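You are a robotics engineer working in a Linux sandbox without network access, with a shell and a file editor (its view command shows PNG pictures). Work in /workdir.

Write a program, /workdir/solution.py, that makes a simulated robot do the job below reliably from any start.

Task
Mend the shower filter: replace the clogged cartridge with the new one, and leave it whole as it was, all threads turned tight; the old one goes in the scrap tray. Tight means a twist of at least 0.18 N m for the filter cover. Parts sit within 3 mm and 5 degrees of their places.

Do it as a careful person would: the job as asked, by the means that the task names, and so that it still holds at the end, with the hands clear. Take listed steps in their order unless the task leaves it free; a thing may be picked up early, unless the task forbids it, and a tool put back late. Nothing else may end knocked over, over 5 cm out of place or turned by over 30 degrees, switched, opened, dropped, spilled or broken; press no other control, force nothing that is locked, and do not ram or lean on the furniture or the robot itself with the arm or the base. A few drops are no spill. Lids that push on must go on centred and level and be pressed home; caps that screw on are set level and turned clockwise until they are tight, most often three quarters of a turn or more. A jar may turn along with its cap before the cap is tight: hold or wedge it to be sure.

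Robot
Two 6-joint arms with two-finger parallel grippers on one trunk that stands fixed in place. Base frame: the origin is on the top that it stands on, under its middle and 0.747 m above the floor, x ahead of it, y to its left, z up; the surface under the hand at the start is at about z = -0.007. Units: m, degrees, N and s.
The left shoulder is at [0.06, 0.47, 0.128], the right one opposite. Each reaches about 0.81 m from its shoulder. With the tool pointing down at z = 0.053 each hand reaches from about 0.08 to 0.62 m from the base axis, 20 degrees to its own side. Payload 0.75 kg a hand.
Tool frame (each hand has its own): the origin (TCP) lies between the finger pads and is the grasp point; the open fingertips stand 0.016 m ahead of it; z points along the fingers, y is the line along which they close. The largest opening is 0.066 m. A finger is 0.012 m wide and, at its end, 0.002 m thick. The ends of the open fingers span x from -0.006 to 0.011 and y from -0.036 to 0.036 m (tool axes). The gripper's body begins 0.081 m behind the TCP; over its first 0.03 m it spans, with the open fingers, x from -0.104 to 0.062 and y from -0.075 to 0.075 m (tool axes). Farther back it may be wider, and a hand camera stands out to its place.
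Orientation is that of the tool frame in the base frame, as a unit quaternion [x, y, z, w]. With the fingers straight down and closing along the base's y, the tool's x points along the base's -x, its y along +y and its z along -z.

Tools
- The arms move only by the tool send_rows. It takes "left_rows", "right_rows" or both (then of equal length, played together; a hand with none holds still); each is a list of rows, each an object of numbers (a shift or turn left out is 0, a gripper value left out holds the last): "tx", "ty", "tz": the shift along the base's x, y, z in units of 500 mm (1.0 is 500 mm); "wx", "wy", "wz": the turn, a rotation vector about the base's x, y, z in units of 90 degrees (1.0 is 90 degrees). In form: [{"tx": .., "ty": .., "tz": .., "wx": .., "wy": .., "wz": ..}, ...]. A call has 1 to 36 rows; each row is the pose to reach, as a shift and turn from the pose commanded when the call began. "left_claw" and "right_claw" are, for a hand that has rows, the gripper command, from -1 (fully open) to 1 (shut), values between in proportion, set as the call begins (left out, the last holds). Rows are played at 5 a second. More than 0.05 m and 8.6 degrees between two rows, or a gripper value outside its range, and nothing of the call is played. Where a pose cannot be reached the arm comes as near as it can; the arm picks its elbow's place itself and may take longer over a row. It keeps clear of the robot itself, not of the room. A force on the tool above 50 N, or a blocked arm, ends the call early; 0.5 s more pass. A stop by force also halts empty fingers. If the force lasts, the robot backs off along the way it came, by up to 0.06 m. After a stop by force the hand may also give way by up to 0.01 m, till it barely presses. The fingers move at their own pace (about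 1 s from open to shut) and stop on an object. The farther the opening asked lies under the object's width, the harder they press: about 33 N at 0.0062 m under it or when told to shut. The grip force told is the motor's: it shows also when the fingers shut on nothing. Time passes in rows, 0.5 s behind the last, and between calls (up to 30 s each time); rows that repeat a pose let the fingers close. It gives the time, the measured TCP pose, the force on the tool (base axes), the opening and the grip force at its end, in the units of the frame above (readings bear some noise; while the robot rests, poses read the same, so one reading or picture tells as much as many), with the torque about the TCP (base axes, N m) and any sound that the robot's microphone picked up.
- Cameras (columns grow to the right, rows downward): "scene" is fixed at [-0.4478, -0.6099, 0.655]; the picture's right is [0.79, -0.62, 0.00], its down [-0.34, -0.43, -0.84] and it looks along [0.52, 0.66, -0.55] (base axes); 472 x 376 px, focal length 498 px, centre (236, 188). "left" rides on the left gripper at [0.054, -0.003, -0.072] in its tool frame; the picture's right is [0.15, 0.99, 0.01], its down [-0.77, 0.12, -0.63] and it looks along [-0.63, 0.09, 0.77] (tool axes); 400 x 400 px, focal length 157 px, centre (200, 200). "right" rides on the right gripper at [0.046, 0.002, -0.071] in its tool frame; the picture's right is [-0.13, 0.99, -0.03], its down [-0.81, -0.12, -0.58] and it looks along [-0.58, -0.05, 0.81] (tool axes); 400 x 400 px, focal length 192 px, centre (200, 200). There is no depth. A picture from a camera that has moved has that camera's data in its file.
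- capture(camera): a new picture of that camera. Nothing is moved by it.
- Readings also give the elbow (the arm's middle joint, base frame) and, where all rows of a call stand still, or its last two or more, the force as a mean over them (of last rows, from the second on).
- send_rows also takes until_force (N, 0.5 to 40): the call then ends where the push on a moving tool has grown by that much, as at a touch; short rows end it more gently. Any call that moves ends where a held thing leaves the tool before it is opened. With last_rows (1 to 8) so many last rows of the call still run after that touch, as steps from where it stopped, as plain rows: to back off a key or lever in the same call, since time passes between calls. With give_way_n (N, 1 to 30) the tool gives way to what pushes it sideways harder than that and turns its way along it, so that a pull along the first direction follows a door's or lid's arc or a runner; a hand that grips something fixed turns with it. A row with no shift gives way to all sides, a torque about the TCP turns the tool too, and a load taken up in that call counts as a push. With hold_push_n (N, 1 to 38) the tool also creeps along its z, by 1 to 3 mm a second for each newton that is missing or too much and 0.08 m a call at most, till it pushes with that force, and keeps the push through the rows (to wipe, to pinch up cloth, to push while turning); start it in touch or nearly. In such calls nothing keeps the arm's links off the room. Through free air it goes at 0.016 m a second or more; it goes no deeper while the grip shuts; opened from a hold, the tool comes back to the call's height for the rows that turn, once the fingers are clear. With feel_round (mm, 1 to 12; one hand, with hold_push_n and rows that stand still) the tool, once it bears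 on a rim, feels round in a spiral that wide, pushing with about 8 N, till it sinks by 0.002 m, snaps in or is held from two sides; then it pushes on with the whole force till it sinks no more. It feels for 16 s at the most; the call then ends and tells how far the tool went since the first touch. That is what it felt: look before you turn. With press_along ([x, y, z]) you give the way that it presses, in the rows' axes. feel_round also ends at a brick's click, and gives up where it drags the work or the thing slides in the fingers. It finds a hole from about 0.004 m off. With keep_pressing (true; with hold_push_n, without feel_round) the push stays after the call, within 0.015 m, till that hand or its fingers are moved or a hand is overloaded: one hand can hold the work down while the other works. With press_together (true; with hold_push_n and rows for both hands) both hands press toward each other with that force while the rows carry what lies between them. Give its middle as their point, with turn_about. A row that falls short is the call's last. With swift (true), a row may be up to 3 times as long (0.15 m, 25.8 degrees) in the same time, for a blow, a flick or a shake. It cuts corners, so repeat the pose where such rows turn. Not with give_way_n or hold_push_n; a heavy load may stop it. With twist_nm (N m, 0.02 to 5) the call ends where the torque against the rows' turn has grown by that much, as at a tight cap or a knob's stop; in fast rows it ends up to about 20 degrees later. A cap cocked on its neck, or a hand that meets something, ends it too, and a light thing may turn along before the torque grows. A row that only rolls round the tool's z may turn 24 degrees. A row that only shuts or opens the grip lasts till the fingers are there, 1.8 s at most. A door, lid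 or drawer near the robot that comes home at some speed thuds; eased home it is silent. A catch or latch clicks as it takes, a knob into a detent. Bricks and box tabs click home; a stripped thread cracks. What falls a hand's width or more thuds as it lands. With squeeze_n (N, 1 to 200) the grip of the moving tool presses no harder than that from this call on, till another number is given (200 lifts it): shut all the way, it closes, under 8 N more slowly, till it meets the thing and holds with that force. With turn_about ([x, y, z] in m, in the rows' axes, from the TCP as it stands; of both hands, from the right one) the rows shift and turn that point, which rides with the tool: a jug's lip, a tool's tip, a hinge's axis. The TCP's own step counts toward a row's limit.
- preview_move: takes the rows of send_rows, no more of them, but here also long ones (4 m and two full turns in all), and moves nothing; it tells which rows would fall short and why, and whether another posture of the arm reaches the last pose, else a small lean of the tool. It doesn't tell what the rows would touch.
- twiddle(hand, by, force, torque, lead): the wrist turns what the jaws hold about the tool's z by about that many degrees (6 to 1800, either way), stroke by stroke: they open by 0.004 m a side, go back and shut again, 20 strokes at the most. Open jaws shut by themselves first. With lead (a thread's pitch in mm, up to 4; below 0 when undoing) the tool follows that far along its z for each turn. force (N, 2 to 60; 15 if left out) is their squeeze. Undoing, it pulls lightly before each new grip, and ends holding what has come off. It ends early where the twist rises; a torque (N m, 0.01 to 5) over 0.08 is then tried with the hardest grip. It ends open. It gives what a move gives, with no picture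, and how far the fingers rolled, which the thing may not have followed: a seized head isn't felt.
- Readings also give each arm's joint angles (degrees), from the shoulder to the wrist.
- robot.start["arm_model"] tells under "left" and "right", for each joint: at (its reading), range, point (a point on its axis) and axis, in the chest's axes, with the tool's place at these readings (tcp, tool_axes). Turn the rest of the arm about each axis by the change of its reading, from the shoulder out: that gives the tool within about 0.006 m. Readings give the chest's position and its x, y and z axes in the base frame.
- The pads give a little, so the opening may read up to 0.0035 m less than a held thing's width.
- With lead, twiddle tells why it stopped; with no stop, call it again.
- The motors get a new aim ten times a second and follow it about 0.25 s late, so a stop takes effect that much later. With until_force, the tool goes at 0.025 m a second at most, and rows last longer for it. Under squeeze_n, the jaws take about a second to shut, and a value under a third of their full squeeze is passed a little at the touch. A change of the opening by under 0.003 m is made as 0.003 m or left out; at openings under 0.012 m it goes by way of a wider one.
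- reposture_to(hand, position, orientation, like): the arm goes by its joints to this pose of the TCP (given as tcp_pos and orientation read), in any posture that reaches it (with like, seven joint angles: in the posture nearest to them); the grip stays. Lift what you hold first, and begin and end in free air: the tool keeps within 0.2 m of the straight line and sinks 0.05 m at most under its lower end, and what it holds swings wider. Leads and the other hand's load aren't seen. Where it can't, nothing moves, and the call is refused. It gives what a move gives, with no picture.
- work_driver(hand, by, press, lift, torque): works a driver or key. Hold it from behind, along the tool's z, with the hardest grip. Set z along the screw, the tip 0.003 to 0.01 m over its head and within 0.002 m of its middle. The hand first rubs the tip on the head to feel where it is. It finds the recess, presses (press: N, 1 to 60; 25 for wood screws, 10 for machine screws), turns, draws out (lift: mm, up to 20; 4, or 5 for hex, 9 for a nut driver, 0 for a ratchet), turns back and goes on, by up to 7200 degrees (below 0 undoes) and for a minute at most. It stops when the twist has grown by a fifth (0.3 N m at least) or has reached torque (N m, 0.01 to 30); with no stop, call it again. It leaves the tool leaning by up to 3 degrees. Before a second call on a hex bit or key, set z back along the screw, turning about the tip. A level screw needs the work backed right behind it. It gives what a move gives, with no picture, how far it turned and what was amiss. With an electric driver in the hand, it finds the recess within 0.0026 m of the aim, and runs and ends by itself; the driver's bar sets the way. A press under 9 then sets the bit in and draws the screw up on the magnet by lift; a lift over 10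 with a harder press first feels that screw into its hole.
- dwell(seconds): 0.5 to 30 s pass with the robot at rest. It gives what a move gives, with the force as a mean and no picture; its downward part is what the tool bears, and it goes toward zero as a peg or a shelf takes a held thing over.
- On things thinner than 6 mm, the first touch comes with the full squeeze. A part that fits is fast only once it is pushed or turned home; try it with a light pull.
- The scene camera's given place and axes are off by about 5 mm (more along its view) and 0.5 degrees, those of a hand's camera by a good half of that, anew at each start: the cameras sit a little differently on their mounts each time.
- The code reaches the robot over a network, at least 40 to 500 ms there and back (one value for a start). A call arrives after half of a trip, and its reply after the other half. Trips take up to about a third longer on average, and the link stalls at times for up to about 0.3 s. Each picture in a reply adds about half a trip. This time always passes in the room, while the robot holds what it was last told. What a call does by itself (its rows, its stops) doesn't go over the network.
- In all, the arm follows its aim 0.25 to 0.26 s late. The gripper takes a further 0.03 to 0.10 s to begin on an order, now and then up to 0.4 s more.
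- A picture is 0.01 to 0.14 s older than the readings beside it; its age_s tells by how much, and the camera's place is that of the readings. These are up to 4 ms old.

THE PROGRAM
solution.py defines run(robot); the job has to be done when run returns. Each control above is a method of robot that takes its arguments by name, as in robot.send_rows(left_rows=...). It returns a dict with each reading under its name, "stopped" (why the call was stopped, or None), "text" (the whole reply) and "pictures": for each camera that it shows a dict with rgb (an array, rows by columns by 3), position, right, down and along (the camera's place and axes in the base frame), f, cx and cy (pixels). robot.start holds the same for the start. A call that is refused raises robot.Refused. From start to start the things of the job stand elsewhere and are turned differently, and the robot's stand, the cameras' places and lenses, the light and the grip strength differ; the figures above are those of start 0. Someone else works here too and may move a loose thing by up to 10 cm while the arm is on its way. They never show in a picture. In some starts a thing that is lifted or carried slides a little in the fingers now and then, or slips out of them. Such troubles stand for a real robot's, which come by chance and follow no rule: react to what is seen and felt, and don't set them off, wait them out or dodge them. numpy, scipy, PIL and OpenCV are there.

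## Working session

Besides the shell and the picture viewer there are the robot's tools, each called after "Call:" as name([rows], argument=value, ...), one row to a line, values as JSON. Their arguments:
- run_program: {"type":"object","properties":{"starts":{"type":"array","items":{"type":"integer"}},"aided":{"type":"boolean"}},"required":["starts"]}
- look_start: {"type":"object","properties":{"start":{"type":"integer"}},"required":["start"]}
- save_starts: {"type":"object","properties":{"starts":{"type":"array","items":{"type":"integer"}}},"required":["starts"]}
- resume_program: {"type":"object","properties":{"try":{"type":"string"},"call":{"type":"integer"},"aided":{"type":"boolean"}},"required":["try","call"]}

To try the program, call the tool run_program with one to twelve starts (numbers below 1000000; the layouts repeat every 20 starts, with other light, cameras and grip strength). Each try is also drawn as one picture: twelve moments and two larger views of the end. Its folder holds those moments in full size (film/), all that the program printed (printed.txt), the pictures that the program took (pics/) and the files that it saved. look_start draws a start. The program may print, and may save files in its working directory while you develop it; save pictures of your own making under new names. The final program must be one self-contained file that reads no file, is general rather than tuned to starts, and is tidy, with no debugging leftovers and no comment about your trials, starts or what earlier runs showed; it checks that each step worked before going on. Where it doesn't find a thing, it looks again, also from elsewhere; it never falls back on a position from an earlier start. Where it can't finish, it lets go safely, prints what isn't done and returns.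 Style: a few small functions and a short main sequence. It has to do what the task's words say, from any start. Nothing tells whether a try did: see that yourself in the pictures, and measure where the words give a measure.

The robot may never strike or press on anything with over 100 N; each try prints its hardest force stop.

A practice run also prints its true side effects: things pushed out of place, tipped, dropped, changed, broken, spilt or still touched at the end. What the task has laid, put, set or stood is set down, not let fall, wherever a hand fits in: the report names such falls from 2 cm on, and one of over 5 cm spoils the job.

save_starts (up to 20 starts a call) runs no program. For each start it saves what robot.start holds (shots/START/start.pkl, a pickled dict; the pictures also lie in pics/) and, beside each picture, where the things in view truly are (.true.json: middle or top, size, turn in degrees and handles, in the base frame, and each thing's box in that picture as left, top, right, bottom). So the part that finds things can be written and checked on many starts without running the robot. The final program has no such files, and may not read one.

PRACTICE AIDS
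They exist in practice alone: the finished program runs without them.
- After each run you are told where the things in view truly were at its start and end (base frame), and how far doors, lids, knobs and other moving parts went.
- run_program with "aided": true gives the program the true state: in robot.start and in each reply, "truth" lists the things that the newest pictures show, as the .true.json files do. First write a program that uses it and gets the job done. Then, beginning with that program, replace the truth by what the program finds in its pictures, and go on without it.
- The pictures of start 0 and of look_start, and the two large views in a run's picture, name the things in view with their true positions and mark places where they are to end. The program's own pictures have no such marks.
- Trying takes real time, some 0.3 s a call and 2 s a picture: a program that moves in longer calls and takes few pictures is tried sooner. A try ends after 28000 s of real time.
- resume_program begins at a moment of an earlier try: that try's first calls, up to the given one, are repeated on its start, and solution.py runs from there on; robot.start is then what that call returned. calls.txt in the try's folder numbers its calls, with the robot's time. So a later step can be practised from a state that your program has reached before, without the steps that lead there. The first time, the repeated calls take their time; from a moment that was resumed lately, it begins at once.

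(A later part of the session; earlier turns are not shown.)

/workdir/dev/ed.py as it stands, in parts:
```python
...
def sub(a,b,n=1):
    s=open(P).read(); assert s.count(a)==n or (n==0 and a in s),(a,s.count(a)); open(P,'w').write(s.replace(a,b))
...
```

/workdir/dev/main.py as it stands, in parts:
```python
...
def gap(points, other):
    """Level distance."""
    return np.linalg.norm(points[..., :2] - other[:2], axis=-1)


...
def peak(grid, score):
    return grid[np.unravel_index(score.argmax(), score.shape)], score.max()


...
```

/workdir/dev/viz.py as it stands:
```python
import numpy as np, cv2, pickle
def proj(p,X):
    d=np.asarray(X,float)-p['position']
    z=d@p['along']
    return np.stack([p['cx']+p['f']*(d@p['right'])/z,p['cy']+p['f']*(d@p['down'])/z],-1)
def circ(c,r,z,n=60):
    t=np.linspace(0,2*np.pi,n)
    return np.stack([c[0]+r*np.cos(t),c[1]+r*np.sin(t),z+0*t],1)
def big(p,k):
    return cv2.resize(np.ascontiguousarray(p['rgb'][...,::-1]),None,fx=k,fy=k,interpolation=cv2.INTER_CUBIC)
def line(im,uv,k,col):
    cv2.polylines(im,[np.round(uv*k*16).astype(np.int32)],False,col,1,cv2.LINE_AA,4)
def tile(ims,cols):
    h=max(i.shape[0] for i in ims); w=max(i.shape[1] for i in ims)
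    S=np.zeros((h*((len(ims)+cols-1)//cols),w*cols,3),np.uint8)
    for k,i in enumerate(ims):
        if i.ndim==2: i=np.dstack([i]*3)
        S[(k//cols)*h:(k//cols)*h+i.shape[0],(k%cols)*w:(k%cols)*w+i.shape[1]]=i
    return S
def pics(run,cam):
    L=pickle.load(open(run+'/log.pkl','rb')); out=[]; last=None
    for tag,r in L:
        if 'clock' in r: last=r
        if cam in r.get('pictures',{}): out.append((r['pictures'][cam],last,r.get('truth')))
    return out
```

```bash
cd /workdir && cat -n dev/main.py | sed -n 421,900p
```

```text
   421	def locate_fallen(views, part, seat, guess, half):
   422	    """The middle of a part that lies on the open table near a guess, and the way to its top; or None."""
   423	    grid = level_grid(np.r_[guess[:2], seat[2] - TABLE_DROP + part.width / 2], half + 0.07, 0.002)
   424	    evidence = share(views, grid, part.side, 2) ** 3 * open_table(views[0].arm, grid)
   425	    middle, score, way = fit_box(grid, evidence, 0.092, part.width)
   426	    if score < 0.35 or gap(middle, guess) > half:
   427	        return None
   428	    # The end with less red in it is a cartridge's top, but the cover's collar.
   429	    red = consensus([view.colours(grid)[..., 0] for view in views])
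   430	    ahead, behind = (red[gap(grid, middle + end * way) < 0.01].mean() for end in (0.04, -0.04))
   431	    return middle, way if (ahead < behind) != (part is COVER) else -way
   432	
   433	
   434	def room_around(views, centre, points):
   435	    """How far the bare table stretches round each of these points near a place on it."""
   436	    grid = level_grid(centre, 0.4, 0.004)
   437	    room = ndimage.distance_transform_edt(ndimage.median_filter(share(views, grid, is_bare), 5) > 0.6) * 0.004
   438	    return read_map(room, grid, points)
   439	
   440	
   441	def clearest_roll(arm, views, foot, rolls=range(-135, 136, 15), outline=HAND_UPRIGHT):
   442	    """The roll that keeps the hand farthest from other things when it works over a place on the table."""
   443	    rolls = np.radians(rolls)
   444	    points = np.array([foot + outline @ arm.axes_at(pose_at(foot, 0, roll)).T[:2] for roll in rolls])
   445	    return rolls[np.argmax(np.minimum(room_around(views, foot, points), 0.03).sum(axis=1) - 0.004 * np.abs(rolls))]
   446	
   447	
   448	def parking_place(arm, views, seat):
   449	    """The place on the table, in easy reach, with the most room round it and on the way from the filter."""
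   450	    foot = seat - UP * TABLE_DROP
   451	    places = level_grid(foot, 0.22, 0.01)
   452	    room = room_around(views, foot, np.array([places, 0.7 * places + 0.3 * foot]))
   453	    reach = np.linalg.norm((places - arm.shoulder)[..., :2], axis=-1)
   454	    handy = (0.27 < reach) & (reach < 0.38) & (places[..., 0] > 0) & (np.linalg.norm(places - foot, axis=-1) > 0.14)
   455	    place, room = peak(places, np.minimum(room[0], room[1] + 0.04) * handy)
   456	    if room < 0.04:
   457	        raise Failed("there is no room to put anything down")
   458	    return place
   459	
   460	
   461	def look_from(arm, poses):
   462	    views = []
   463	    for pose in poses:
   464	        arm.settle(pose, step=0.03, tries=1)
   465	        views.append(arm.look())
   466	    return views
   467	
   468	
   469	def tour(arm, shift=0.0):
   470	    """Pictures of the whole table, from the lookouts or so far beyond them."""
   471	    return look_from(arm, [arm.lookout(distance + shift, *angles) for distance, *angles in LOOKOUTS])
   472	
   473	
   474	def inspect(arm, point):
   475	    """Close pictures of a point from several sides."""
   476	    poses, lean = [], arm.lean_at(point)
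   477	    for back, roll in ((0.07, 0), (0, -110), (0, 0), (0, 110)):
   478	        xy = arm.polar(max(arm.distance(point) - 0.085 * np.sin(lean) - back, 0.16), arm.bearing(point))
   479	        poses.append(arm.leaning(xy, point[2] + 0.085 * np.cos(lean), lean, roll=roll * DEG))
   480	    return look_from(arm, poses)
   481	
   482	
   483	def withdraw(arm):
   484	    """Rise straight out of the work and draw back to the arm's own side."""
   485	    arm.move(arm.above(max(arm.pose[2], 0.24)), step=0.015)
   486	    for lookout in (LOOKOUTS[-1], LOOKOUTS[0]):
   487	        arm.move(arm.lookout(*lookout), step=0.035)
   488	
   489	
   490	def get_ready(arm):
   491	    """Look the table over, and learn the fingers' outline, the table's colour and the arm's errors from it."""
   492	    arm.survey = tour(arm)
   493	    withdraw(arm)
   494	    logs = np.array([view.logs for view in arm.survey])
   495	    brightest = logs.mean(axis=-1).max(axis=0)
   496	    arm.fingers = ndimage.binary_dilation(ndimage.binary_opening(brightest < np.percentile(brightest, [8, 60]).mean()),
   497	                                          iterations=4)
   498	    arm.table_colour = np.median(logs[:, :logs.shape[1] // 3], axis=(0, 1, 2))
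   499	    calibrate(arm, arm.survey)
   500	
   501	
   502	def search(arm, name, finder):
   503	    """What the finder makes out in the survey or, failing that, in new pictures from changing places."""
   504	    for views in itertools.chain([arm.survey], (tour(arm, shift) for shift in (0.04, 0.02))):
   505	        if (found := finder(views)) is not None:
   506	            return found
   507	    raise Failed(f"the {name} is not to be seen")
   508	
   509	
   510	def sightings(arm, part, seat):
   511	    """Wherever new pictures from changing places show a part on the table, lying or standing."""
   512	    middle = np.r_[TABLE_MIDDLE, seat[2] - CARTRIDGE_DROP]
   513	    for shift in (0.0, 0.04, 0.02):
   514	        views = tour(arm, shift)
   515	        if fallen := locate_fallen(views, part, seat, middle, 0.42):
   516	            yield np.r_[fallen[0][:2], middle[2]]
   517	        if (top := locate(views, part, middle, 0.4)) is not None and open_table(arm, top):
   518	            yield top
   519	
   520	
   521	def measure(arm, part, guess):
   522	    """The exact top of a part in the filter, with the arm calibrated for working there."""
   523	    views = inspect(arm, guess)
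   524	    calibrate(arm, arm.survey + views)
   525	    return locate(views, part, guess, 0.08)
   526	
   527	
   528	def pull_free(arm):
   529	    """Pull the held cartridge from the socket, ever harder, twisting it to and fro so that it cannot wedge."""
   530	    start, effort = arm.pose, 0
   531	    for twist in [6 * DEG, -6 * DEG] * 15:
   532	        height = arm.pose[2]
   533	        tilt = (turned(-UP * twist) @ np.r_[start[3:5], 0])[:2]
   534	        stopped = arm.probe(pose_at(start, height + 0.003 + 0.0005 * effort, start[5] + twist, tilt), push=-effort / 2)
   535	        if arm.pose[2] > start[2] + 0.022:
   536	            arm.goal = start
   537	            return
   538	        if stopped or arm.load < -42:
   539	            effort /= 2
   540	        elif arm.pose[2] < height + 0.002:
   541	            effort = min(effort + 4, 36)
   542	    raise Failed("the cartridge does not come out")
   543	
   544	
   545	def lift(arm, part, seat):
   546	    """Raise the held part until it can pass over the filter."""
   547	    if part is not COVER and gap(arm.pose, seat) < 0.04:
   548	        pull_free(arm)
   549	    arm.move(arm.above(seat[2] + CARRY_RISE), step=0.006)
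   550	    check_hold(arm, part)
   551	
   552	
   553	def check_hold(arm, part):
   554	    if not arm.holds(part):
   555	        raise Failed(f"the {part.name} slipped out of the fingers")
   556	
   557	
   558	def take_standing(arm, part, top, roll):
   559	    """Grip a standing part, if a last look shows it still there; tells whether that worked."""
   560	    lean = arm.lean_at(top)
   561	    arm.move(arm.leaning(top, top[2] + 0.07, lean, 0 if lean else roll))
   562	    arm.settle(arm.above(top[2] + 0.025))
   563	    again = locate([arm.look()], part, top, spread=0)
   564	    if again is None or gap(again, top) > 0.006:
   565	        return False
   566	    arm.settle(arm.above(top[2] - GRASP_DEPTH * np.cos(lean)), step=0.01, tries=3)
   567	    return arm.grip(part)
   568	
   569	
   570	def take_fallen(arm, part, pose):
   571	    """Grip a lying part, finding the table by touch; tells whether that worked."""
   572	    arm.move(np.r_[pose[:2], pose[2] + 0.18, pose[3:]])
   573	    arm.settle(arm.above(pose[2] + 0.06), step=0.015)
   574	    arm.lower(pose[2] - 0.025, 4)
   575	    arm.move(arm.above(arm.pose[2] + part.width / 2 - 0.018))
   576	    return arm.grip(part)
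   577	
   578	
   579	def turn_over(arm, part, views, seat):
   580	    """Lift the gripped part, swing the hand onto its side and set the part down where there is room."""
   581	    place = parking_place(arm, views, seat)
   582	    lift(arm, part, seat)
   583	    arm.move(pose_at(place, seat[2] + CARRY_RISE))
   584	    swing = clearest_roll(arm, views, place, (-90, -60, 60, 90), HAND_LAID)
   585	    put(arm, part, arm.leaning(place, place[2] + 0.055, 65 * DEG, swing))
   586	
   587	
   588	def stand_up(arm, part, middle, way, seat):
   589	    """Take a lying part from over its top end and stand it on the table."""
   590	    views = tour(arm)
   591	    if take_fallen(arm, part, arm.leaning(middle + 0.012 * way, middle[2], -25 * DEG, arm.roll_towards(middle, way))):
   592	        turn_over(arm, part, views, seat)
   593	
   594	
   595	def take(arm, part, guess, seat):
   596	    """Look closely at a place and grip the part there, unless it first has to be stood up; tells if it is held."""
   597	    views = inspect(arm, guess)
   598	    if (top := locate(views, part, guess, 0.08)) is not None:
   599	        return take_standing(arm, part, top, clearest_roll(arm, views, np.r_[top[:2], seat[2] - TABLE_DROP]))
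   600	    if fallen := locate_fallen(views, part, seat, guess, 0.06):
   601	        middle, way = fallen
   602	        if part is OLD:
   603	            roll = min(arm.roll_towards(middle, way), arm.roll_towards(middle, -way), key=abs)
   604	            return take_fallen(arm, part, arm.leaning(middle, middle[2], arm.lean_at(middle + 0.03 * UP), roll=roll))
   605	        stand_up(arm, part, middle, way, seat)
   606	    return False
   607	
   608	
   609	def pick(arm, part, last_seen, seat):
   610	    """Take a part and lift it, searching anew whenever it is not where it was; tells the pose of the grasp."""
   611	    for guess in itertools.chain([top for top in last_seen if top is not None], sightings(arm, part, seat)):
   612	        if take(arm, part, guess, seat):
   613	            grasp = arm.goal
   614	            lift(arm, part, seat)
   615	            return grasp
   616	        let_go(arm)
   617	    raise Missing(f"the {part.name} could not be found and gripped")
   618	
   619	
   620	def put(arm, part, pose, force=4):
   621	    """Bring the held part over its place and lower it by touch, since it may have slid in the fingers."""
   622	    arm.settle(np.r_[pose[:2], arm.goal[2], pose[3:]])
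   623	    check_hold(arm, part)
   624	    arm.settle(arm.above(pose[2] + 0.055), step=0.01, tries=2)
   625	    arm.lower(pose[2] - 0.025, force)
   626	    check_hold(arm, part)
   627	
   628	
   629	def let_go(arm):
   630	    """Set down whatever the hand still holds, open it and withdraw."""
   631	    if 0.02 < arm.opening < 0.063:
   632	        arm.lower(0.02, 4)
   633	    arm.release()
   634	    withdraw(arm)
   635	
   636	
   637	def regrip(arm, roll):
   638	    arm.release()
   639	    arm.move(np.r_[arm.above(arm.pose[2])[:5], roll], slack=True)
   640	    if not arm.grip(COVER):
   641	        raise Failed("the cover is no longer between the fingers")
   642	
   643	
   644	def unscrew(arm, seat):
   645	    """Turn the gripped cover back, stroke by stroke, until a light pull lifts it."""
   646	    for _ in range(8):
   647	        for roll in (0, -STROKE):
   648	            arm.move(pose_at(seat, arm.pose[2] + 0.0012, min(roll, arm.pose[5])), push=-2)
   649	        height = arm.pose[2]
   650	        arm.move(arm.above(height + 0.006), step=0.003)
   651	        if arm.pose[2] > height + 0.002:
   652	            arm.move(arm.above(height + 0.016), step=0.003)
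   653	        if arm.pose[2] > height + 0.008:
   654	            return
   655	        regrip(arm, STROKE)
   656	    raise Failed("the cover does not come off")
   657	
   658	
   659	def screw_on(arm, seat):
   660	    """Turn the gripped cover on, in small steps once it resists, until it is tight; tells how far it went."""
   661	    total, resists = 0, False
   662	    for _ in range(120):
   663	        if arm.pose[5] > STROKE - 2 * DEG:
   664	            regrip(arm, -STROKE)
   665	        height, roll = arm.pose[[2, 5]]
   666	        if resists:
   667	            stopped = arm.probe(pose_at(seat, height, roll + 4 * DEG), slack=True)
   668	        else:
   669	            stopped = arm.probe(pose_at(seat, height - 0.0006, min(roll + 71 * DEG, STROKE)),
   670	                                turn=4 * DEG, push=2, twist_nm=0.2)
   671	        total += arm.pose[5] - roll
   672	        if resists and arm.twist > TIGHT:
   673	            arm.move(arm.pose, slack=True)
   674	            return total
   675	        resists = stopped or arm.twist > 0.12
   676	    raise Failed("the cover does not come tight")
   677	
   678	
   679	def grip_cover(arm, seat, roll):
   680	    """Grip the top of the filter; tells whether the cover is on it."""
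   681	    arm.move(pose_at(seat, seat[2] + 0.08, roll))
   682	    arm.settle(arm.above(seat[2] + 0.035))
   683	    arm.settle(arm.above(seat[2] - 0.02), step=0.01, tries=2)
   684	    return arm.grip(COVER)
   685	
   686	
   687	def find_seat(arm):
   688	    rough = search(arm, "filter", lambda views: locate(views, FILTER, np.r_[TABLE_MIDDLE, TABLE_DROP], 0.32))
   689	    if (seat := measure(arm, FILTER, rough)) is None:
   690	        arm.survey = tour(arm, 0.04)
   691	        raise Failed("the filter cannot be made out")
   692	    return seat
   693	
   694	
   695	def remove_cover(arm, seat):
   696	    """Unscrew the cover and stand it on the table; tells where its top is."""
   697	    place = parking_place(arm, arm.survey, seat)
   698	    top = np.r_[place[:2], seat[2] - COVER_DROP]
   699	    if grip_cover(arm, seat, STROKE):
   700	        unscrew(arm, seat)
   701	        lift(arm, COVER, seat)
   702	        put(arm, COVER, pose_at(top, top[2] - GRASP_DEPTH, clearest_roll(arm, arm.survey, place)))
   703	    elif not arm.holds(OLD):
   704	        raise Failed("the fingers missed the cover")
   705	    arm.release()
   706	    return top
   707	
   708	
   709	def put_in_tray(arm, grasp, tray, seat):
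   710	    """Set the old cartridge in the tray the way up that it was taken; tells where the tray is by then."""
   711	    lean, high, low = np.linalg.norm(grasp[3:5]), seat[2] + CARRY_RISE, seat[2] - CARTRIDGE_DROP - GRASP_DEPTH
   712	    as_taken = (lean, arm.inward * lean, grasp[5])
   713	    views = look_from(arm, [arm.leaning(tray, high, 20 * DEG, side, -side) for side in (90 * DEG, -90 * DEG)])
   714	    arm.move(arm.leaning(tray, high, *as_taken))
   715	    if (tray := locate_tray(views, seat, tray, 0.2)) is None:
   716	        raise Failed("the tray is not to be seen")
   717	    put(arm, OLD, arm.leaning(tray, min(low, grasp[2]), *as_taken))
   718	    arm.release()
   719	    arm.move(arm.above(high), step=0.015)
   720	    return tray
   721	
   722	
   723	def scrap_old(arm, seat):
   724	    """Pull the clogged cartridge and set it in the tray, where it must then hide some of the red floor."""
   725	    tray = search(arm, "tray", lambda views: locate_tray(views, seat, seat + [0, 0.25, 0], 0.35))
   726	    with suppress(Missing):
   727	        grasp = pick(arm, OLD, [measure(arm, OLD, seat)], seat)
   728	        tray = put_in_tray(arm, grasp, tray, seat)
   729	    views, floor = look_from(arm, [pose_at(tray, seat[2] + CARRY_RISE)]), level_grid(tray, 0.045, 0.003)
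   730	    if share(views, floor, is_red)[gap(floor, tray) < 0.045].mean() > 0.98:
   731	        raise Failed("the old cartridge is not in the tray")
   732	
   733	
   734	def seat_new(arm, seat):
   735	    """Push the new cartridge into the socket until it stands as low as the old one did."""
   736	    pick(arm, NEW, [locate(arm.survey, NEW, np.r_[TABLE_MIDDLE, seat[2] - CARTRIDGE_DROP], 0.32), seat], seat)
   737	    put(arm, NEW, pose_at(seat, seat[2] - GRASP_DEPTH, 90 * DEG), force=32)
   738	    arm.release()
   739	    for _ in range(3):
   740	        arm.move(arm.above(seat[2] + 0.08), step=0.01)
   741	        if (top := locate(inspect(arm, seat), NEW, seat + UP * 0.012)) is None:
   742	            raise Failed("the new cartridge is not in the socket")
   743	        if top[2] < seat[2] + 0.0015:
   744	            return
   745	        press_home(arm, top, seat)
   746	    raise Failed("the new cartridge does not go home")
   747	
   748	
   749	def press_home(arm, top, seat):
   750	    """Press on the cartridge's cap with shut fingers."""
   751	    arm.settle(pose_at(top, top[2] + 0.03))
   752	    arm.grip(NEW)
   753	    arm.lower(seat[2] + 0.005, 36)
   754	    arm.move(arm.above(top[2] + 0.03), step=0.01)
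   755	    arm.release()
   756	
   757	
   758	def refit_cover(arm, seat, cover):
   759	    """Set the cover on the neck, unless it has slipped onto it already, and screw it tight."""
   760	    try:
   761	        pick(arm, COVER, [cover], seat)
   762	        put(arm, COVER, pose_at(seat, seat[2] - 0.015, -STROKE))
   763	    except Failed:
   764	        let_go(arm)
   765	        if not grip_cover(arm, seat, -STROKE):
   766	            raise
   767	    if arm.pose[2] > seat[2] + 0.03:
   768	        turn_over(arm, COVER, arm.survey, seat)
   769	        raise Failed("the cover does not go over the cartridge this way up")
   770	    if screw_on(arm, seat) < 360 * DEG:
   771	        unscrew(arm, seat)
   772	        lift(arm, COVER, seat)
   773	        put(arm, COVER, pose_at(cover, cover[2] - GRASP_DEPTH))
   774	        raise Failed("the cover binds too early in its thread")
   775	    arm.release()
   776	
   777	
   778	def attempt(step, arm, *known):
   779	    """Do a step, up to three times if it goes wrong, and leave the hand open and clear."""
   780	    for tries_left in (2, 1, 0):
   781	        try:
   782	            return step(arm, *known)
   783	        except (Failed, arm.robot.Refused) as trouble:
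   784	            if not tries_left:
   785	                raise
   786	            print(f"Trying again: {trouble}.")
   787	        finally:
   788	            let_go(arm)
   789	
   790	
   791	def run(robot):
   792	    left, right = Arm(robot, "left"), Arm(robot, "right")
   793	    todo = ["cover off", "old cartridge into the tray", "new cartridge in", "cover on and tight"]
   794	    try:
   795	        for arm in (left, right):
   796	            arm.move(arm.above(max(arm.pose[2], LOOKOUT_HEIGHT)))
   797	            arm.anchor()
   798	            arm.move(arm.lookout(*LOOKOUTS[0]))
   799	        get_ready(left)
   800	        get_ready(right)
   801	        seat = attempt(find_seat, right)
   802	        cover = attempt(remove_cover, right, seat)
   803	        todo.pop(0)
   804	        attempt(scrap_old, left, seat)
   805	        todo.pop(0)
   806	        attempt(seat_new, right, seat)
   807	        todo.pop(0)
   808	        attempt(refit_cover, right, seat, cover)
   809	        print("Done: the new cartridge is in, the cover is tight and the old cartridge is in the tray.")
   810	    except (Failed, robot.Refused) as trouble:
   811	        print(f"Not done: {', '.join(todo)} ({trouble}).")
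```

```bash
cd /workdir && cat dev/build.py dev/ed.py dev/drop.py dev/n.sh dev/t.sh; cat tmp/a.py; ls dev runs
```

```text
"""solution.py = main.py + notes + logging hook"""
import sys
s=open('/workdir/dev/main.py').read()
def before(line,note):
    global s
    assert s.count(line)==1,(line,s.count(line))
    i=s.index(line); j=s.rfind('\n',0,i)+1; s=s[:j]+s[j:i]+note+'\n'+s[j:]
before("return top if score >","note('locate', part.name, len(views), half, top * 1000, '%.2f' % score)")
before("return middle if score >","note('tray', len(views), middle * 1000, '%.2f' % score)")
before("if score < 0.35 or","note('fallen', part.name, len(views), half, middle * 1000, '%.0f %.2f' % (np.degrees(np.arctan2(way[1], way[0])), score))")
before("if room < ","note('park', place * 1000, '%.3f' % room)")
before("return total","note('turned %.0f' % (total / DEG))")
s+=open('/workdir/dev/hook.py').read()
for extra in sys.argv[1:]: s+=open(extra).read()
open('/workdir/solution.py','w').write(s)
"""small edit helpers for dev/main.py"""
P='/workdir/dev/main.py'
def sub(a,b,n=1):
    s=open(P).read(); assert s.count(a)==n or (n==0 and a in s),(a,s.count(a)); open(P,'w').write(s.replace(a,b))
def between(a,b,new):
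    s=open(P).read(); i=s.index(a); j=s.index(b,i+1) if b else len(s); open(P,'w').write(s[:i]+new+s[j:])


# ---------------- development: let a part fall on purpose, chosen by the start's camera pose ----------------
_put, _puts = put, [0]
def put(arm, part, pose, force=4):
    key = int(abs(arm.robot.start["pictures"]["scene"]["position"][0]) * 1e5)
    rng = np.random.default_rng(key)
    _puts[0] += 1
    if _puts[0] != rng.choice(DROPS):
        return _put(arm, part, pose, force)
    k = rng.uniform(0.1, 0.9); goal = arm.goal + k * (pose - arm.goal) * [1, 1, 0, 1, 1, 1]
    goal[3:5] += rng.choice([-1, 1], 2) * 0.1
    arm.move(goal)
    print("DROP", part.name, "%.1f" % k)
    arm.release(); arm.grip(part)
    check_hold(arm, part)
DROPS = [1, 2, 2, 3, 3, 4]
#!/bin/bash
# n.sh run pattern count: notes and stops from the first match on
n=$(grep -n "$2" runs/$1/trace.txt | head -1 | cut -d: -f1); awk -v n=$n 'NR>=n-2 { if ($1 ~ /^[0-9]+$/) c=$1; if (/^#/ || /STOP/ || / !/) print c, $0 }' runs/$1/trace.txt | sed 's/; the commanded pose is now the measured one//; s/ err([^)]*)//; s/  */ /g; s/ cartridge//' | head -$3 | cut -c1-${4:-250}
#!/bin/bash
# t.sh run pattern before after
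n=$(grep -n "$2" runs/$1/trace.txt | head -1 | cut -d: -f1); sed -n "$((n>$3?n-$3:1)),$((n+$4))p" runs/$1/trace.txt | grep -v ' look$' | sed 's/ err(/ e(/; s/^\([0-9]*\) [0-9]*s /\1 /' | cut -c1-${5:-175}
import sys,time,itertools; sys.path.insert(0,'dev')
from off import *; import main as M
from main import *
pk=M.peak; F=[]
M.peak=lambda g,s:(F.append(pk(g,s)),F[-1])[1]
for r in sorted(glob.glob('runs/024_*')+glob.glob('runs/025_start3*')):
    r=r[5:]; V=load(r,M); prepare(V,M); seat=seat_of(r); a=V[12].arm
    p=M.parking_place(a,a.survey,seat); print(r[4:],p[:2]*1000,'%.3f r%.2f'%(F[-1][1],a.distance(p)),end='; ')
dev:
aid1.py
aid2.py
ba.py
build.py
cal_t.py
core.py
drop.py
ed.py
exp_fric.py
fitm.py
fric.py
fric2.py
fric3.py
hook.py
kin.py
lib0.py
main.py
main_v1.py
main_v2.py
n.sh
off.py
p1.py
p2.py
p3.py
p4.py
p5.py
sfm.py
sheet.py
slides.py
state.py
t.sh
tr.py
viz.py

runs:
002_start1
003_start0
004_start0
005_start0
006_start0
006_start1
006_start11
006_start12
006_start2
006_start3
006_start4
006_start5
006_start6
006_start7
006_start8
006_start9
007_start0
007_start1
008_start9
009_start0
009_start1
009_start2
009_start3
009_start9
010_start1
010_start2
010_start9
011_start1
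011_start2
011_start9
012_start0
012_start11
012_start12
012_start3
012_start4
012_start5
012_start6
012_start7
012_start8
012_start9
013_start13
013_start16
013_start17
013_start18
014_start0
014_start14
014_start15
014_start16
014_start19
014_start3
014_start4
014_start5
014_start8
015_start19
016_start16
017_start15
018_start19
019_start16
020_start15
021_start15
022_start19
023_start16
024_start20
024_start21
024_start22
024_start23
024_start24
024_start25
024_start26
024_start27
024_start28
024_start29
024_start31
024_start32
025_start33
025_start34
025_start35
025_start36
025_start37
025_start38
025_start39
025_start53
025_start54
025_start55
025_start56
025_start59
026_start36
026_start40
026_start41
026_start42
026_start43
026_start44
026_start45
026_start46
026_start47
026_start48
026_start49
026_start51
027_start20
027_start21
027_start22
027_start23
027_start24
027_start36
027_start45
027_start47
```

View /workdir/start0/pics/000_scene.png

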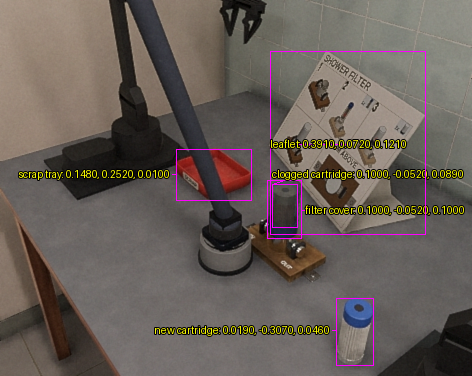

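```bash
cd /workdir && cat dev/hook.py dev/off.py && python3 - <<'E'
import sys; sys.path.insert(0,'dev')
from ed import *
sub("""    handy = (0.27 < reach) & (reach < 0.38) & (places[..., 0] > 0) & (np.linalg.norm(places - foot, axis=-1) > 0.14)
    place, room = peak(places, np.minimum(room[0], room[1] + 0.04) * handy)
""","""    handy = (0.23 < reach) & (reach < 0.38) & (places[..., 0] > 0) & (gap(places, foot) > 0.14)
    place, room = peak(places, np.min([room[0], room[1] + 0.04, 0.3 * reach], axis=0) * handy)
""")
sub("""    reach = np.linalg.norm((places - arm.shoulder)[..., :2], axis=-1)
""","""    reach = gap(places, arm.shoulder)
""")
E
time python3 tmp/a.py
```

```text
# ---------------- development logging (not part of the final program) ----------------
import pickle as _pickle, sys as _sys, traceback as _tb
np.set_printoptions(linewidth=200, suppress=True, precision=1)
_LOG = []
_SHORT = {"filter cover": "cov", "clogged cartridge": "old", "new cartridge": "new", "scrap tray": "tray"}
_LAST = {}
_N = [0]
_TRACE = open("trace.txt", "w")
_print = print
def print(*a, **k):
    _print("#", *a, file=_TRACE)
    if not k.get("quiet"): _print(*a)
def note(*a):
    print(*a, quiet=True)
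def _truth(r):
    out = ""
    for t in r.get("truth") or []:
        if t["name"] in _SHORT:
            s = "%s(%d,%d,%d y%d t%d)" % (_SHORT[t["name"]], *[round(1000 * c) for c in t["centre"]], t["yaw"], t["tilt"])
            if _LAST.get(t["name"]) != s: out += " " + s
            _LAST[t["name"]] = s
    return out
def _who():
    f, names = _sys._getframe(2), []
    while f is not None and f.f_code.co_name != "run":
        names.append(f.f_code.co_name); f = f.f_back
    return "/".join(n for n in names[::-1] if n[0] not in "_<" and n != "move")[-38:]
_send, _look, _anchor = Arm.send, Arm.look, Arm.anchor
def _anchor2(self):
    p, text = self.pose, self.reply["text"]; _anchor(self); _N[0] += 1
    _print("%d %s anchor moved" % (_N[0], self.side[0]), (self.pose - p)[:3] * 1000, "".join(" !" + l for l in text.split("\n") if not l.startswith(("left_", "right_", "left joints", "right joints", "chest", "clock", "stopped", "stops so"))), file=_TRACE)
Arm.anchor = _anchor2
def _send2(self, commands, **o):
    s = _send(self, commands, **o); r = self.reply; _N[0] += 1
    k = np.array([1000] * 3 + [1 / DEG] * 3); f = lambda v: ",".join("%.1f" % x for x in v)
    _print("%d %.0fs %s %s at(%s r%.0f) err(%s) F(%s) Mz%.2f op%.1f%s%s%s" % (_N[0], r["clock"], self.side[0], _who(), f((self.pose * k)[:3]), self.pose[5] / DEG, f((self.pose - self.goal) * k), ",".join("%.0f" % x for x in r[self.side + "_force"]),
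           self.twist, self.opening * 1000, _truth(r), " STOP " + s if s else "", "".join(" !" + l for l in r["text"].split("\n") if not l.startswith(("left_", "right_", "left joints", "right joints", "chest", "clock", "stopped", "stops so")))), file=_TRACE)
    _LOG.append(("send", _N[0], self.side, _who(), r, commands, o, self.errors.copy(), self.goal.copy()))
    return s
def _look2(self):
    r = self.robot.capture(camera=self.side); _N[0] += 1
    _print("%d %s %s look%s" % (_N[0], self.side[0], _who(), _truth(r)), file=_TRACE)
    _LOG.append(("look", _N[0], self.side, _who(), r["pictures"][self.side], self.reply, self.errors.copy(), dict(_LAST), r.get("truth")))
    return View(self, r["pictures"][self.side])
Arm.send, Arm.look = _send2, _look2
_run = run
def run(robot):
    try:
        note(_truth(robot.start))
        _LOG.append(("start", 0, None, None, robot.start))
        _run(robot)
    except Exception:
        print(_tb.format_exc())
    finally:
        _TRACE.close()
        _pickle.dump(_LOG, open("log.pkl", "wb"))
"""offline access to logged pictures"""
import sys,pickle,types,numpy as np,cv2,glob
sys.path.insert(0,'/workdir/dev')
from viz import tile
np.set_printoptions(linewidth=200,suppress=True,precision=1)
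NAMES={'filter cover':'cov','new cartridge':'new','clogged cartridge':'old','scrap tray':'tray','leaflet':'leaf'}
def load(run,M):
    L=pickle.load(open('/workdir/runs/'+run+'/log.pkl','rb')); out=[]; tr={}
    arms={s:M.Arm(types.SimpleNamespace(start=L[0][4]),s) for s in ('left','right')}
    for e in L:
        for t in (e[8] if e[0]=='look' else e[4].get('truth')) or []:
            if t['name'] in NAMES: tr[NAMES[t['name']]]=t
        if e[0]=='look':
            a=arms[e[2]]; a.read(e[5]); a.errors=e[6]
            v=M.View(a,e[4]); v.n,v.side,v.who,v.truth,v.op,v.reply=e[1],e[2],e[3],dict(tr),a.opening,e[5]; out.append(v)
    return out
def show(v,k=1,txt=''):
    im=cv2.resize(np.ascontiguousarray(v.rgb[...,::-1]),None,fx=k,fy=k,interpolation=cv2.INTER_CUBIC if k>1 else cv2.INTER_AREA)
    cv2.putText(im,'%d %s'%(v.n,txt),(3,14),0,0.45,(0,255,255)); return im
def save(ims,cols): cv2.imwrite('/workdir/tmp/s.png',tile(ims,cols))
def prepare(V,M):
    from scipy import ndimage
    for s in ('left','right'):
        S=[v for v in V if v.side==s][:9]; arm=S[0].arm; arm.survey=S
        logs=np.array([v.logs for v in S]); b=logs.mean(-1).max(0)
        arm.fingers=ndimage.binary_dilation(ndimage.binary_opening(b<np.percentile(b,[8,60]).mean()),iterations=4)
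        arm.table_colour=np.median(logs[:,:logs.shape[1]//3],axis=(0,1,2))
def seat_of(run):
    import re
    l=[l for l in open('/workdir/runs/'+run+'/trace.txt') if l.startswith('# locate filter 4')][0]
    return np.array([float(x) for x in re.search(r'\[(.*)\]',l).group(1).split()])/1000
start20 [ 319.  -234.5] 0.105 r0.35; start21 [   9. -216.] 0.078 r0.26; start22 [   7.5 -127.5] 0.104 r0.35; start23 [ 201. -284.] 0.070 r0.23; start24 [ 366.5 -249. ] 0.113 r0.38; start25 [ 158. -105.] 0.113 r0.38; start26 [ 404. -317.] 0.113 r0.38; start27 [   7.  -144.5] 0.099 r0.33; start28 [   1.5 -138.5] 0.100 r0.34; start29 [  11. -128.] 0.104 r0.35; start31 [ 408.5 -324. ] 0.113 r0.38; start32 [   3. -156.] 0.096 r0.32; start33 [ 205. -224.] 0.084 r0.29; start34 [  10. -148.] 0.098 r0.33; start35 [ 370.  -252.5] 0.114 r0.38; start36 [   9.  -122.5] 0.105 r0.35; start37 [   6. -161.] 0.092 r0.31; start38 [ 149.  -256.5] 0.066 r0.23; start39 [  11.5 -238.5] 0.071 r0.24; 
real	0m2.880s
user	0m2.758s
sys	0m0.316s
```

```bash
cd /workdir && python3 - <<'E'
import sys; sys.path.insert(0,'dev')
from ed import *
sub("room[1] + 0.04, 0.3 * reach]","room[1] + 0.04, reach - 0.18]")
E
python3 tmp/a.py; python3 dev/build.py dev/drop.py
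```

```text
start20 [ 319.  -274.5] 0.145 r0.32; start21 [   9. -216.] 0.078 r0.26; start22 [ 307.5 -297.5] 0.118 r0.30; start23 [ 211. -264.] 0.070 r0.26; start24 [ 366.5 -259. ] 0.169 r0.37; start25 [ 138. -155.] 0.139 r0.32; start26 [   4. -167.] 0.128 r0.31; start27 [   7.  -174.5] 0.117 r0.30; start28 [   1.5 -188.5] 0.107 r0.29; start29 [  11. -178.] 0.111 r0.30; start31 [ 398.5 -324. ] 0.125 r0.37; start32 [   3. -176.] 0.116 r0.30; start33 [ 205. -244.] 0.089 r0.27; start34 [  10. -168.] 0.122 r0.31; start35 [ 340.  -262.5] 0.156 r0.35; start36 [   9.  -142.5] 0.124 r0.33; start37 [   6. -191.] 0.096 r0.28; start38 [ 159.  -246.5] 0.059 r0.24; start39 [  11.5 -228.5] 0.064 r0.25; 
```

Call:
run_program(starts=[20,21,22,23,24,36,45,47], aided=true)

```text
start 20: the program ran to its end; ended at 704 s after 348 calls; force stops 0; side effects: sf spent was dropped, not set down; picture: runs/028_start20/film.png
truly, at the start (base frame, m): new cartridge middle [0.019, -0.307, 0.046], turned 38.0 degrees; filter cover middle [0.1, -0.052, 0.1], turned 127.0 degrees; clogged cartridge middle [0.1, -0.052, 0.089], turned -91.0 degrees; scrap top [0.148, 0.252, -0.003], turned -92.0 degrees; scrap tray middle [0.148, 0.252, 0.01], turned -92.0 degrees; cross handle middle [0.193, -0.467, 0.002], turned -17.0 degrees; leaflet middle [0.391, 0.072, 0.121], turned -109.0 degrees
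truly, at the end (base frame, m): new cartridge middle [0.1, -0.053, 0.089], turned -45.0 degrees; filter cover middle [0.1, -0.052, 0.098], turned -5.0 degrees; clogged cartridge middle [0.146, 0.259, 0.019], turned -132.0 degrees; scrap top [0.147, 0.252, -0.003], turned -91.0 degrees; cross handle middle [0.193, -0.467, 0.002], turned -17.0 degrees; scrap tray middle [0.147, 0.252, 0.01], turned -91.0 degrees; leaflet middle [0.391, 0.072, 0.121], turned -109.0 degrees
DROP old cartridge 0.9
Trying again: the old cartridge slipped out of the fingers.
Done: the new cartridge is in, the cover is tight and the old cartridge is in the tray.

start 21: the program ran to its end; ended at 197 s after 104 calls; force stops 0; side effects: the hand isn't clear of sf spent; picture: runs/028_start21/film.png
truly, at the start (base frame, m): new cartridge middle [0.169, -0.316, 0.052], turned -59.0 degrees; filter cover middle [0.149, -0.089, 0.106], turned 10.0 degrees; clogged cartridge middle [0.149, -0.089, 0.096], turned -92.0 degrees; scrap top [0.227, 0.209, 0.002], turned -86.0 degrees; leaflet middle [0.432, -0.1, 0.136], turned -95.0 degrees; cross handle middle [0.29, -0.434, 0.008], turned -19.0 degrees; scrap tray middle [0.227, 0.209, 0.014], turned -86.0 degrees; tape measure middle [0.471, -0.65, 0.032], turned -83.0 degrees
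truly, at the end (base frame, m): new cartridge middle [0.169, -0.316, 0.052], turned -59.0 degrees; filter cover middle [0.149, -0.089, 0.11], turned 158.0 degrees; clogged cartridge middle [0.149, -0.089, 0.096], turned -92.0 degrees; scrap top [0.227, 0.209, 0.002], turned -86.0 degrees; leaflet middle [0.432, -0.1, 0.136], turned -95.0 degrees; scrap tray middle [0.227, 0.209, 0.014], turned -86.0 degrees; cross handle middle [0.29, -0.434, 0.008], turned -19.0 degrees
Trying again: the right hand met something or lost what it held.
Trying again: the right hand met something or lost what it held.
Not done: cover off, old cartridge into the tray, new cartridge in, cover on and tight (the right hand met something or lost what it held).

start 22: the program ran to its end; ended at 610 s after 401 calls; force stops 0; side effects: none; picture: runs/028_start22/film.png
truly, at the start (base frame, m): new cartridge middle [0.114, -0.236, 0.051], turned -32.0 degrees; filter cover middle [0.187, -0.073, 0.101], turned 29.0 degrees; clogged cartridge middle [0.187, -0.073, 0.092], turned -77.0 degrees; scrap top [0.167, 0.228, 0.004], turned -65.0 degrees; leaflet middle [0.486, -0.126, 0.124], turned -83.0 degrees; scrap tray middle [0.167, 0.228, 0.016], turned -65.0 degrees; cross handle middle [0.389, -0.41, 0.009], turned 47.0 degrees
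truly, at the end (base frame, m): new cartridge middle [0.187, -0.074, 0.092], turned -156.0 degrees; filter cover middle [-0.046, -0.12, 0.047], turned 162.0 degrees; clogged cartridge middle [0.165, 0.24, 0.055], turned -50.0 degrees; scrap top [0.167, 0.228, 0.004], turned -65.0 degrees; cross handle middle [0.389, -0.41, 0.009], turned 47.0 degrees; scrap tray middle [0.167, 0.228, 0.016], turned -65.0 degrees; leaflet middle [0.486, -0.126, 0.124], turned -83.0 degrees
Trying again: row 1 steps farther than a row can; nothing moved.
Trying again: row 1 steps farther than a row can; nothing moved.
Not done: cover on and tight (row 1 steps farther than a row can; nothing moved).

start 23: the program ran to its end; ended at 811 s after 481 calls; force stops 0; side effects: none; picture: runs/028_start23/film.png
truly, at the start (base frame, m): new cartridge middle [0.175, -0.088, 0.048], turned 49.0 degrees; filter cover middle [0.093, -0.153, 0.1], turned -98.0 degrees; clogged cartridge middle [0.093, -0.153, 0.091], turned -98.0 degrees; scrap top [0.202, 0.115, -0.002], turned -107.0 degrees; leaflet middle [0.376, -0.163, 0.134], turned -91.0 degrees; cross handle middle [0.237, -0.541, 0.003], turned -19.0 degrees; tape measure middle [0.333, -0.701, 0.026], turned -64.0 degrees
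truly, at the end (base frame, m): new cartridge middle [0.094, -0.153, 0.091], turned 63.0 degrees; filter cover middle [0.093, -0.153, 0.1], turned 142.0 degrees; clogged cartridge middle [0.201, 0.117, 0.052], turned -48.0 degrees; scrap top [0.202, 0.115, -0.002], turned -107.0 degrees; leaflet middle [0.376, -0.163, 0.134], turned -91.0 degrees; cross handle middle [0.237, -0.541, 0.003], turned -19.0 degrees; scrap tray middle [0.202, 0.115, 0.011], turned -107.0 degrees
DROP new cartridge 0.4
Trying again: the new cartridge slipped out of the fingers.
Done: the new cartridge is in, the cover is tight and the old cartridge is in the tray.

start 24: the program ran to its end; ended at 904 s after 481 calls; force stops 0; side effects: none; picture: runs/028_start24/film.png
truly, at the start (base frame, m): new cartridge middle [0.095, -0.181, 0.043], turned 101.0 degrees; filter cover middle [0.171, -0.039, 0.091], turned 114.0 degrees; clogged cartridge middle [0.171, -0.039, 0.081], turned -59.0 degrees; scrap top [0.076, 0.233, -0.001], turned -57.0 degrees; leaflet middle [0.404, 0.151, 0.137], turned -60.0 degrees; cross handle middle [0.489, -0.237, 0.004], turned 16.0 degrees; scrap tray middle [0.076, 0.233, 0.011], turned -57.0 degrees
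truly, at the end (base frame, m): new cartridge middle [0.171, -0.038, 0.081], turned -25.0 degrees; filter cover middle [0.171, -0.039, 0.089], turned 15.0 degrees; clogged cartridge middle [0.08, 0.234, 0.047], turned -67.0 degrees; scrap top [0.076, 0.233, -0.001], turned -57.0 degrees; leaflet middle [0.404, 0.151, 0.137], turned -60.0 degrees; scrap tray middle [0.076, 0.233, 0.011], turned -57.0 degrees; cross handle middle [0.489, -0.237, 0.004], turned 16.0 degrees
DROP cover 0.3
Trying again: the cover slipped out of the fingers.
Done: the new cartridge is in, the cover is tight and the old cartridge is in the tray.

start 36: the program ran to its end; ended at 724 s after 369 calls; force stops 0; side effects: none; picture: runs/028_start36/film.png
truly, at the start (base frame, m): new cartridge middle [0.288, -0.201, 0.044], turned -17.0 degrees; filter cover middle [0.176, -0.211, 0.09], turned -14.0 degrees; clogged cartridge middle [0.176, -0.211, 0.081], turned -102.0 degrees; scrap top [0.312, 0.051, 0.001], turned -87.0 degrees; leaflet middle [0.461, -0.343, 0.137], turned -94.0 degrees
truly, at the end (base frame, m): new cartridge middle [0.345, -0.297, 0.016], turned -8.0 degrees; filter cover middle [0.006, -0.152, 0.041], turned 78.0 degrees; clogged cartridge middle [0.31, 0.059, 0.048], turned -36.0 degrees; scrap top [0.312, 0.051, 0.001], turned -87.0 degrees; leaflet middle [0.461, -0.343, 0.137], turned -94.0 degrees; cross handle middle [0.27, -0.645, 0.006], turned 6.0 degrees
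DROP new cartridge 0.2
Trying again: the new cartridge slipped out of the fingers.
Trying again: the new cartridge could not be found and gripped.
Not done: new cartridge in, cover on and tight (the new cartridge could not be found and gripped).

start 45: the program ran to its end; ended at 543 s after 346 calls; force stops 2, the hardest at 63 N; side effects: sf scrap was pushed out of place; picture: runs/028_start45/film.png
truly, at the start (base frame, m): new cartridge middle [0.293, -0.252, 0.044], turned 79.0 degrees; filter cover middle [0.345, -0.09, 0.095], turned -18.0 degrees; clogged cartridge middle [0.345, -0.09, 0.085], turned -88.0 degrees; scrap top [0.385, 0.21, -0.004], turned -82.0 degrees; scrap tray middle [0.385, 0.21, 0.008], turned -82.0 degrees; leaflet middle [0.618, -0.157, 0.119], turned -99.0 degrees
truly, at the end (base frame, m): new cartridge middle [0.293, -0.252, 0.044], turned 79.0 degrees; filter cover middle [0.124, -0.155, 0.04], turned 67.0 degrees; clogged cartridge middle [0.437, 0.111, 0.016], turned 82.0 degrees; scrap top [0.451, 0.164, -0.004], turned -101.0 degrees; scrap tray middle [0.451, 0.164, 0.008], turned -101.0 degrees
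DROP old cartridge 0.9
Trying again: the old cartridge slipped out of the fingers.
Trying again: the left hand met something or lost what it held.
Not done: old cartridge into the tray, new cartridge in, cover on and tight (the left hand met something or lost what it held).

start 47: the program ran to its end; ended at 633 s after 343 calls; force stops 0; side effects: sf spent was dropped, not set down; picture: runs/028_start47/film.png
truly, at the start (base frame, m): new cartridge middle [0.241, -0.24, 0.046], turned -113.0 degrees; filter cover middle [0.204, -0.088, 0.096], turned 85.0 degrees; clogged cartridge middle [0.204, -0.088, 0.086], turned -97.0 degrees; scrap top [0.315, 0.187, 0.0], turned -100.0 degrees; leaflet middle [0.434, -0.195, 0.136], turned -94.0 degrees; scrap tray middle [0.315, 0.187, 0.012], turned -100.0 degrees; cross handle middle [0.271, -0.482, 0.005], turned -8.0 degrees
truly, at the end (base frame, m): new cartridge middle [0.205, -0.088, 0.086], turned 174.0 degrees; filter cover middle [0.204, -0.088, 0.095], turned 14.0 degrees; clogged cartridge middle [0.262, 0.138, 0.036], turned -33.0 degrees; scrap top [0.303, 0.172, 0.0], turned -102.0 degrees; cross handle middle [0.271, -0.482, 0.005], turned -8.0 degrees; leaflet middle [0.434, -0.195, 0.136], turned -94.0 degrees; scrap tray middle [0.303, 0.172, 0.012], turned -102.0 degrees
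DROP old cartridge 0.3
Trying again: the old cartridge slipped out of the fingers.
Done: the new cartridge is in, the cover is tight and the old cartridge is in the tray.
```

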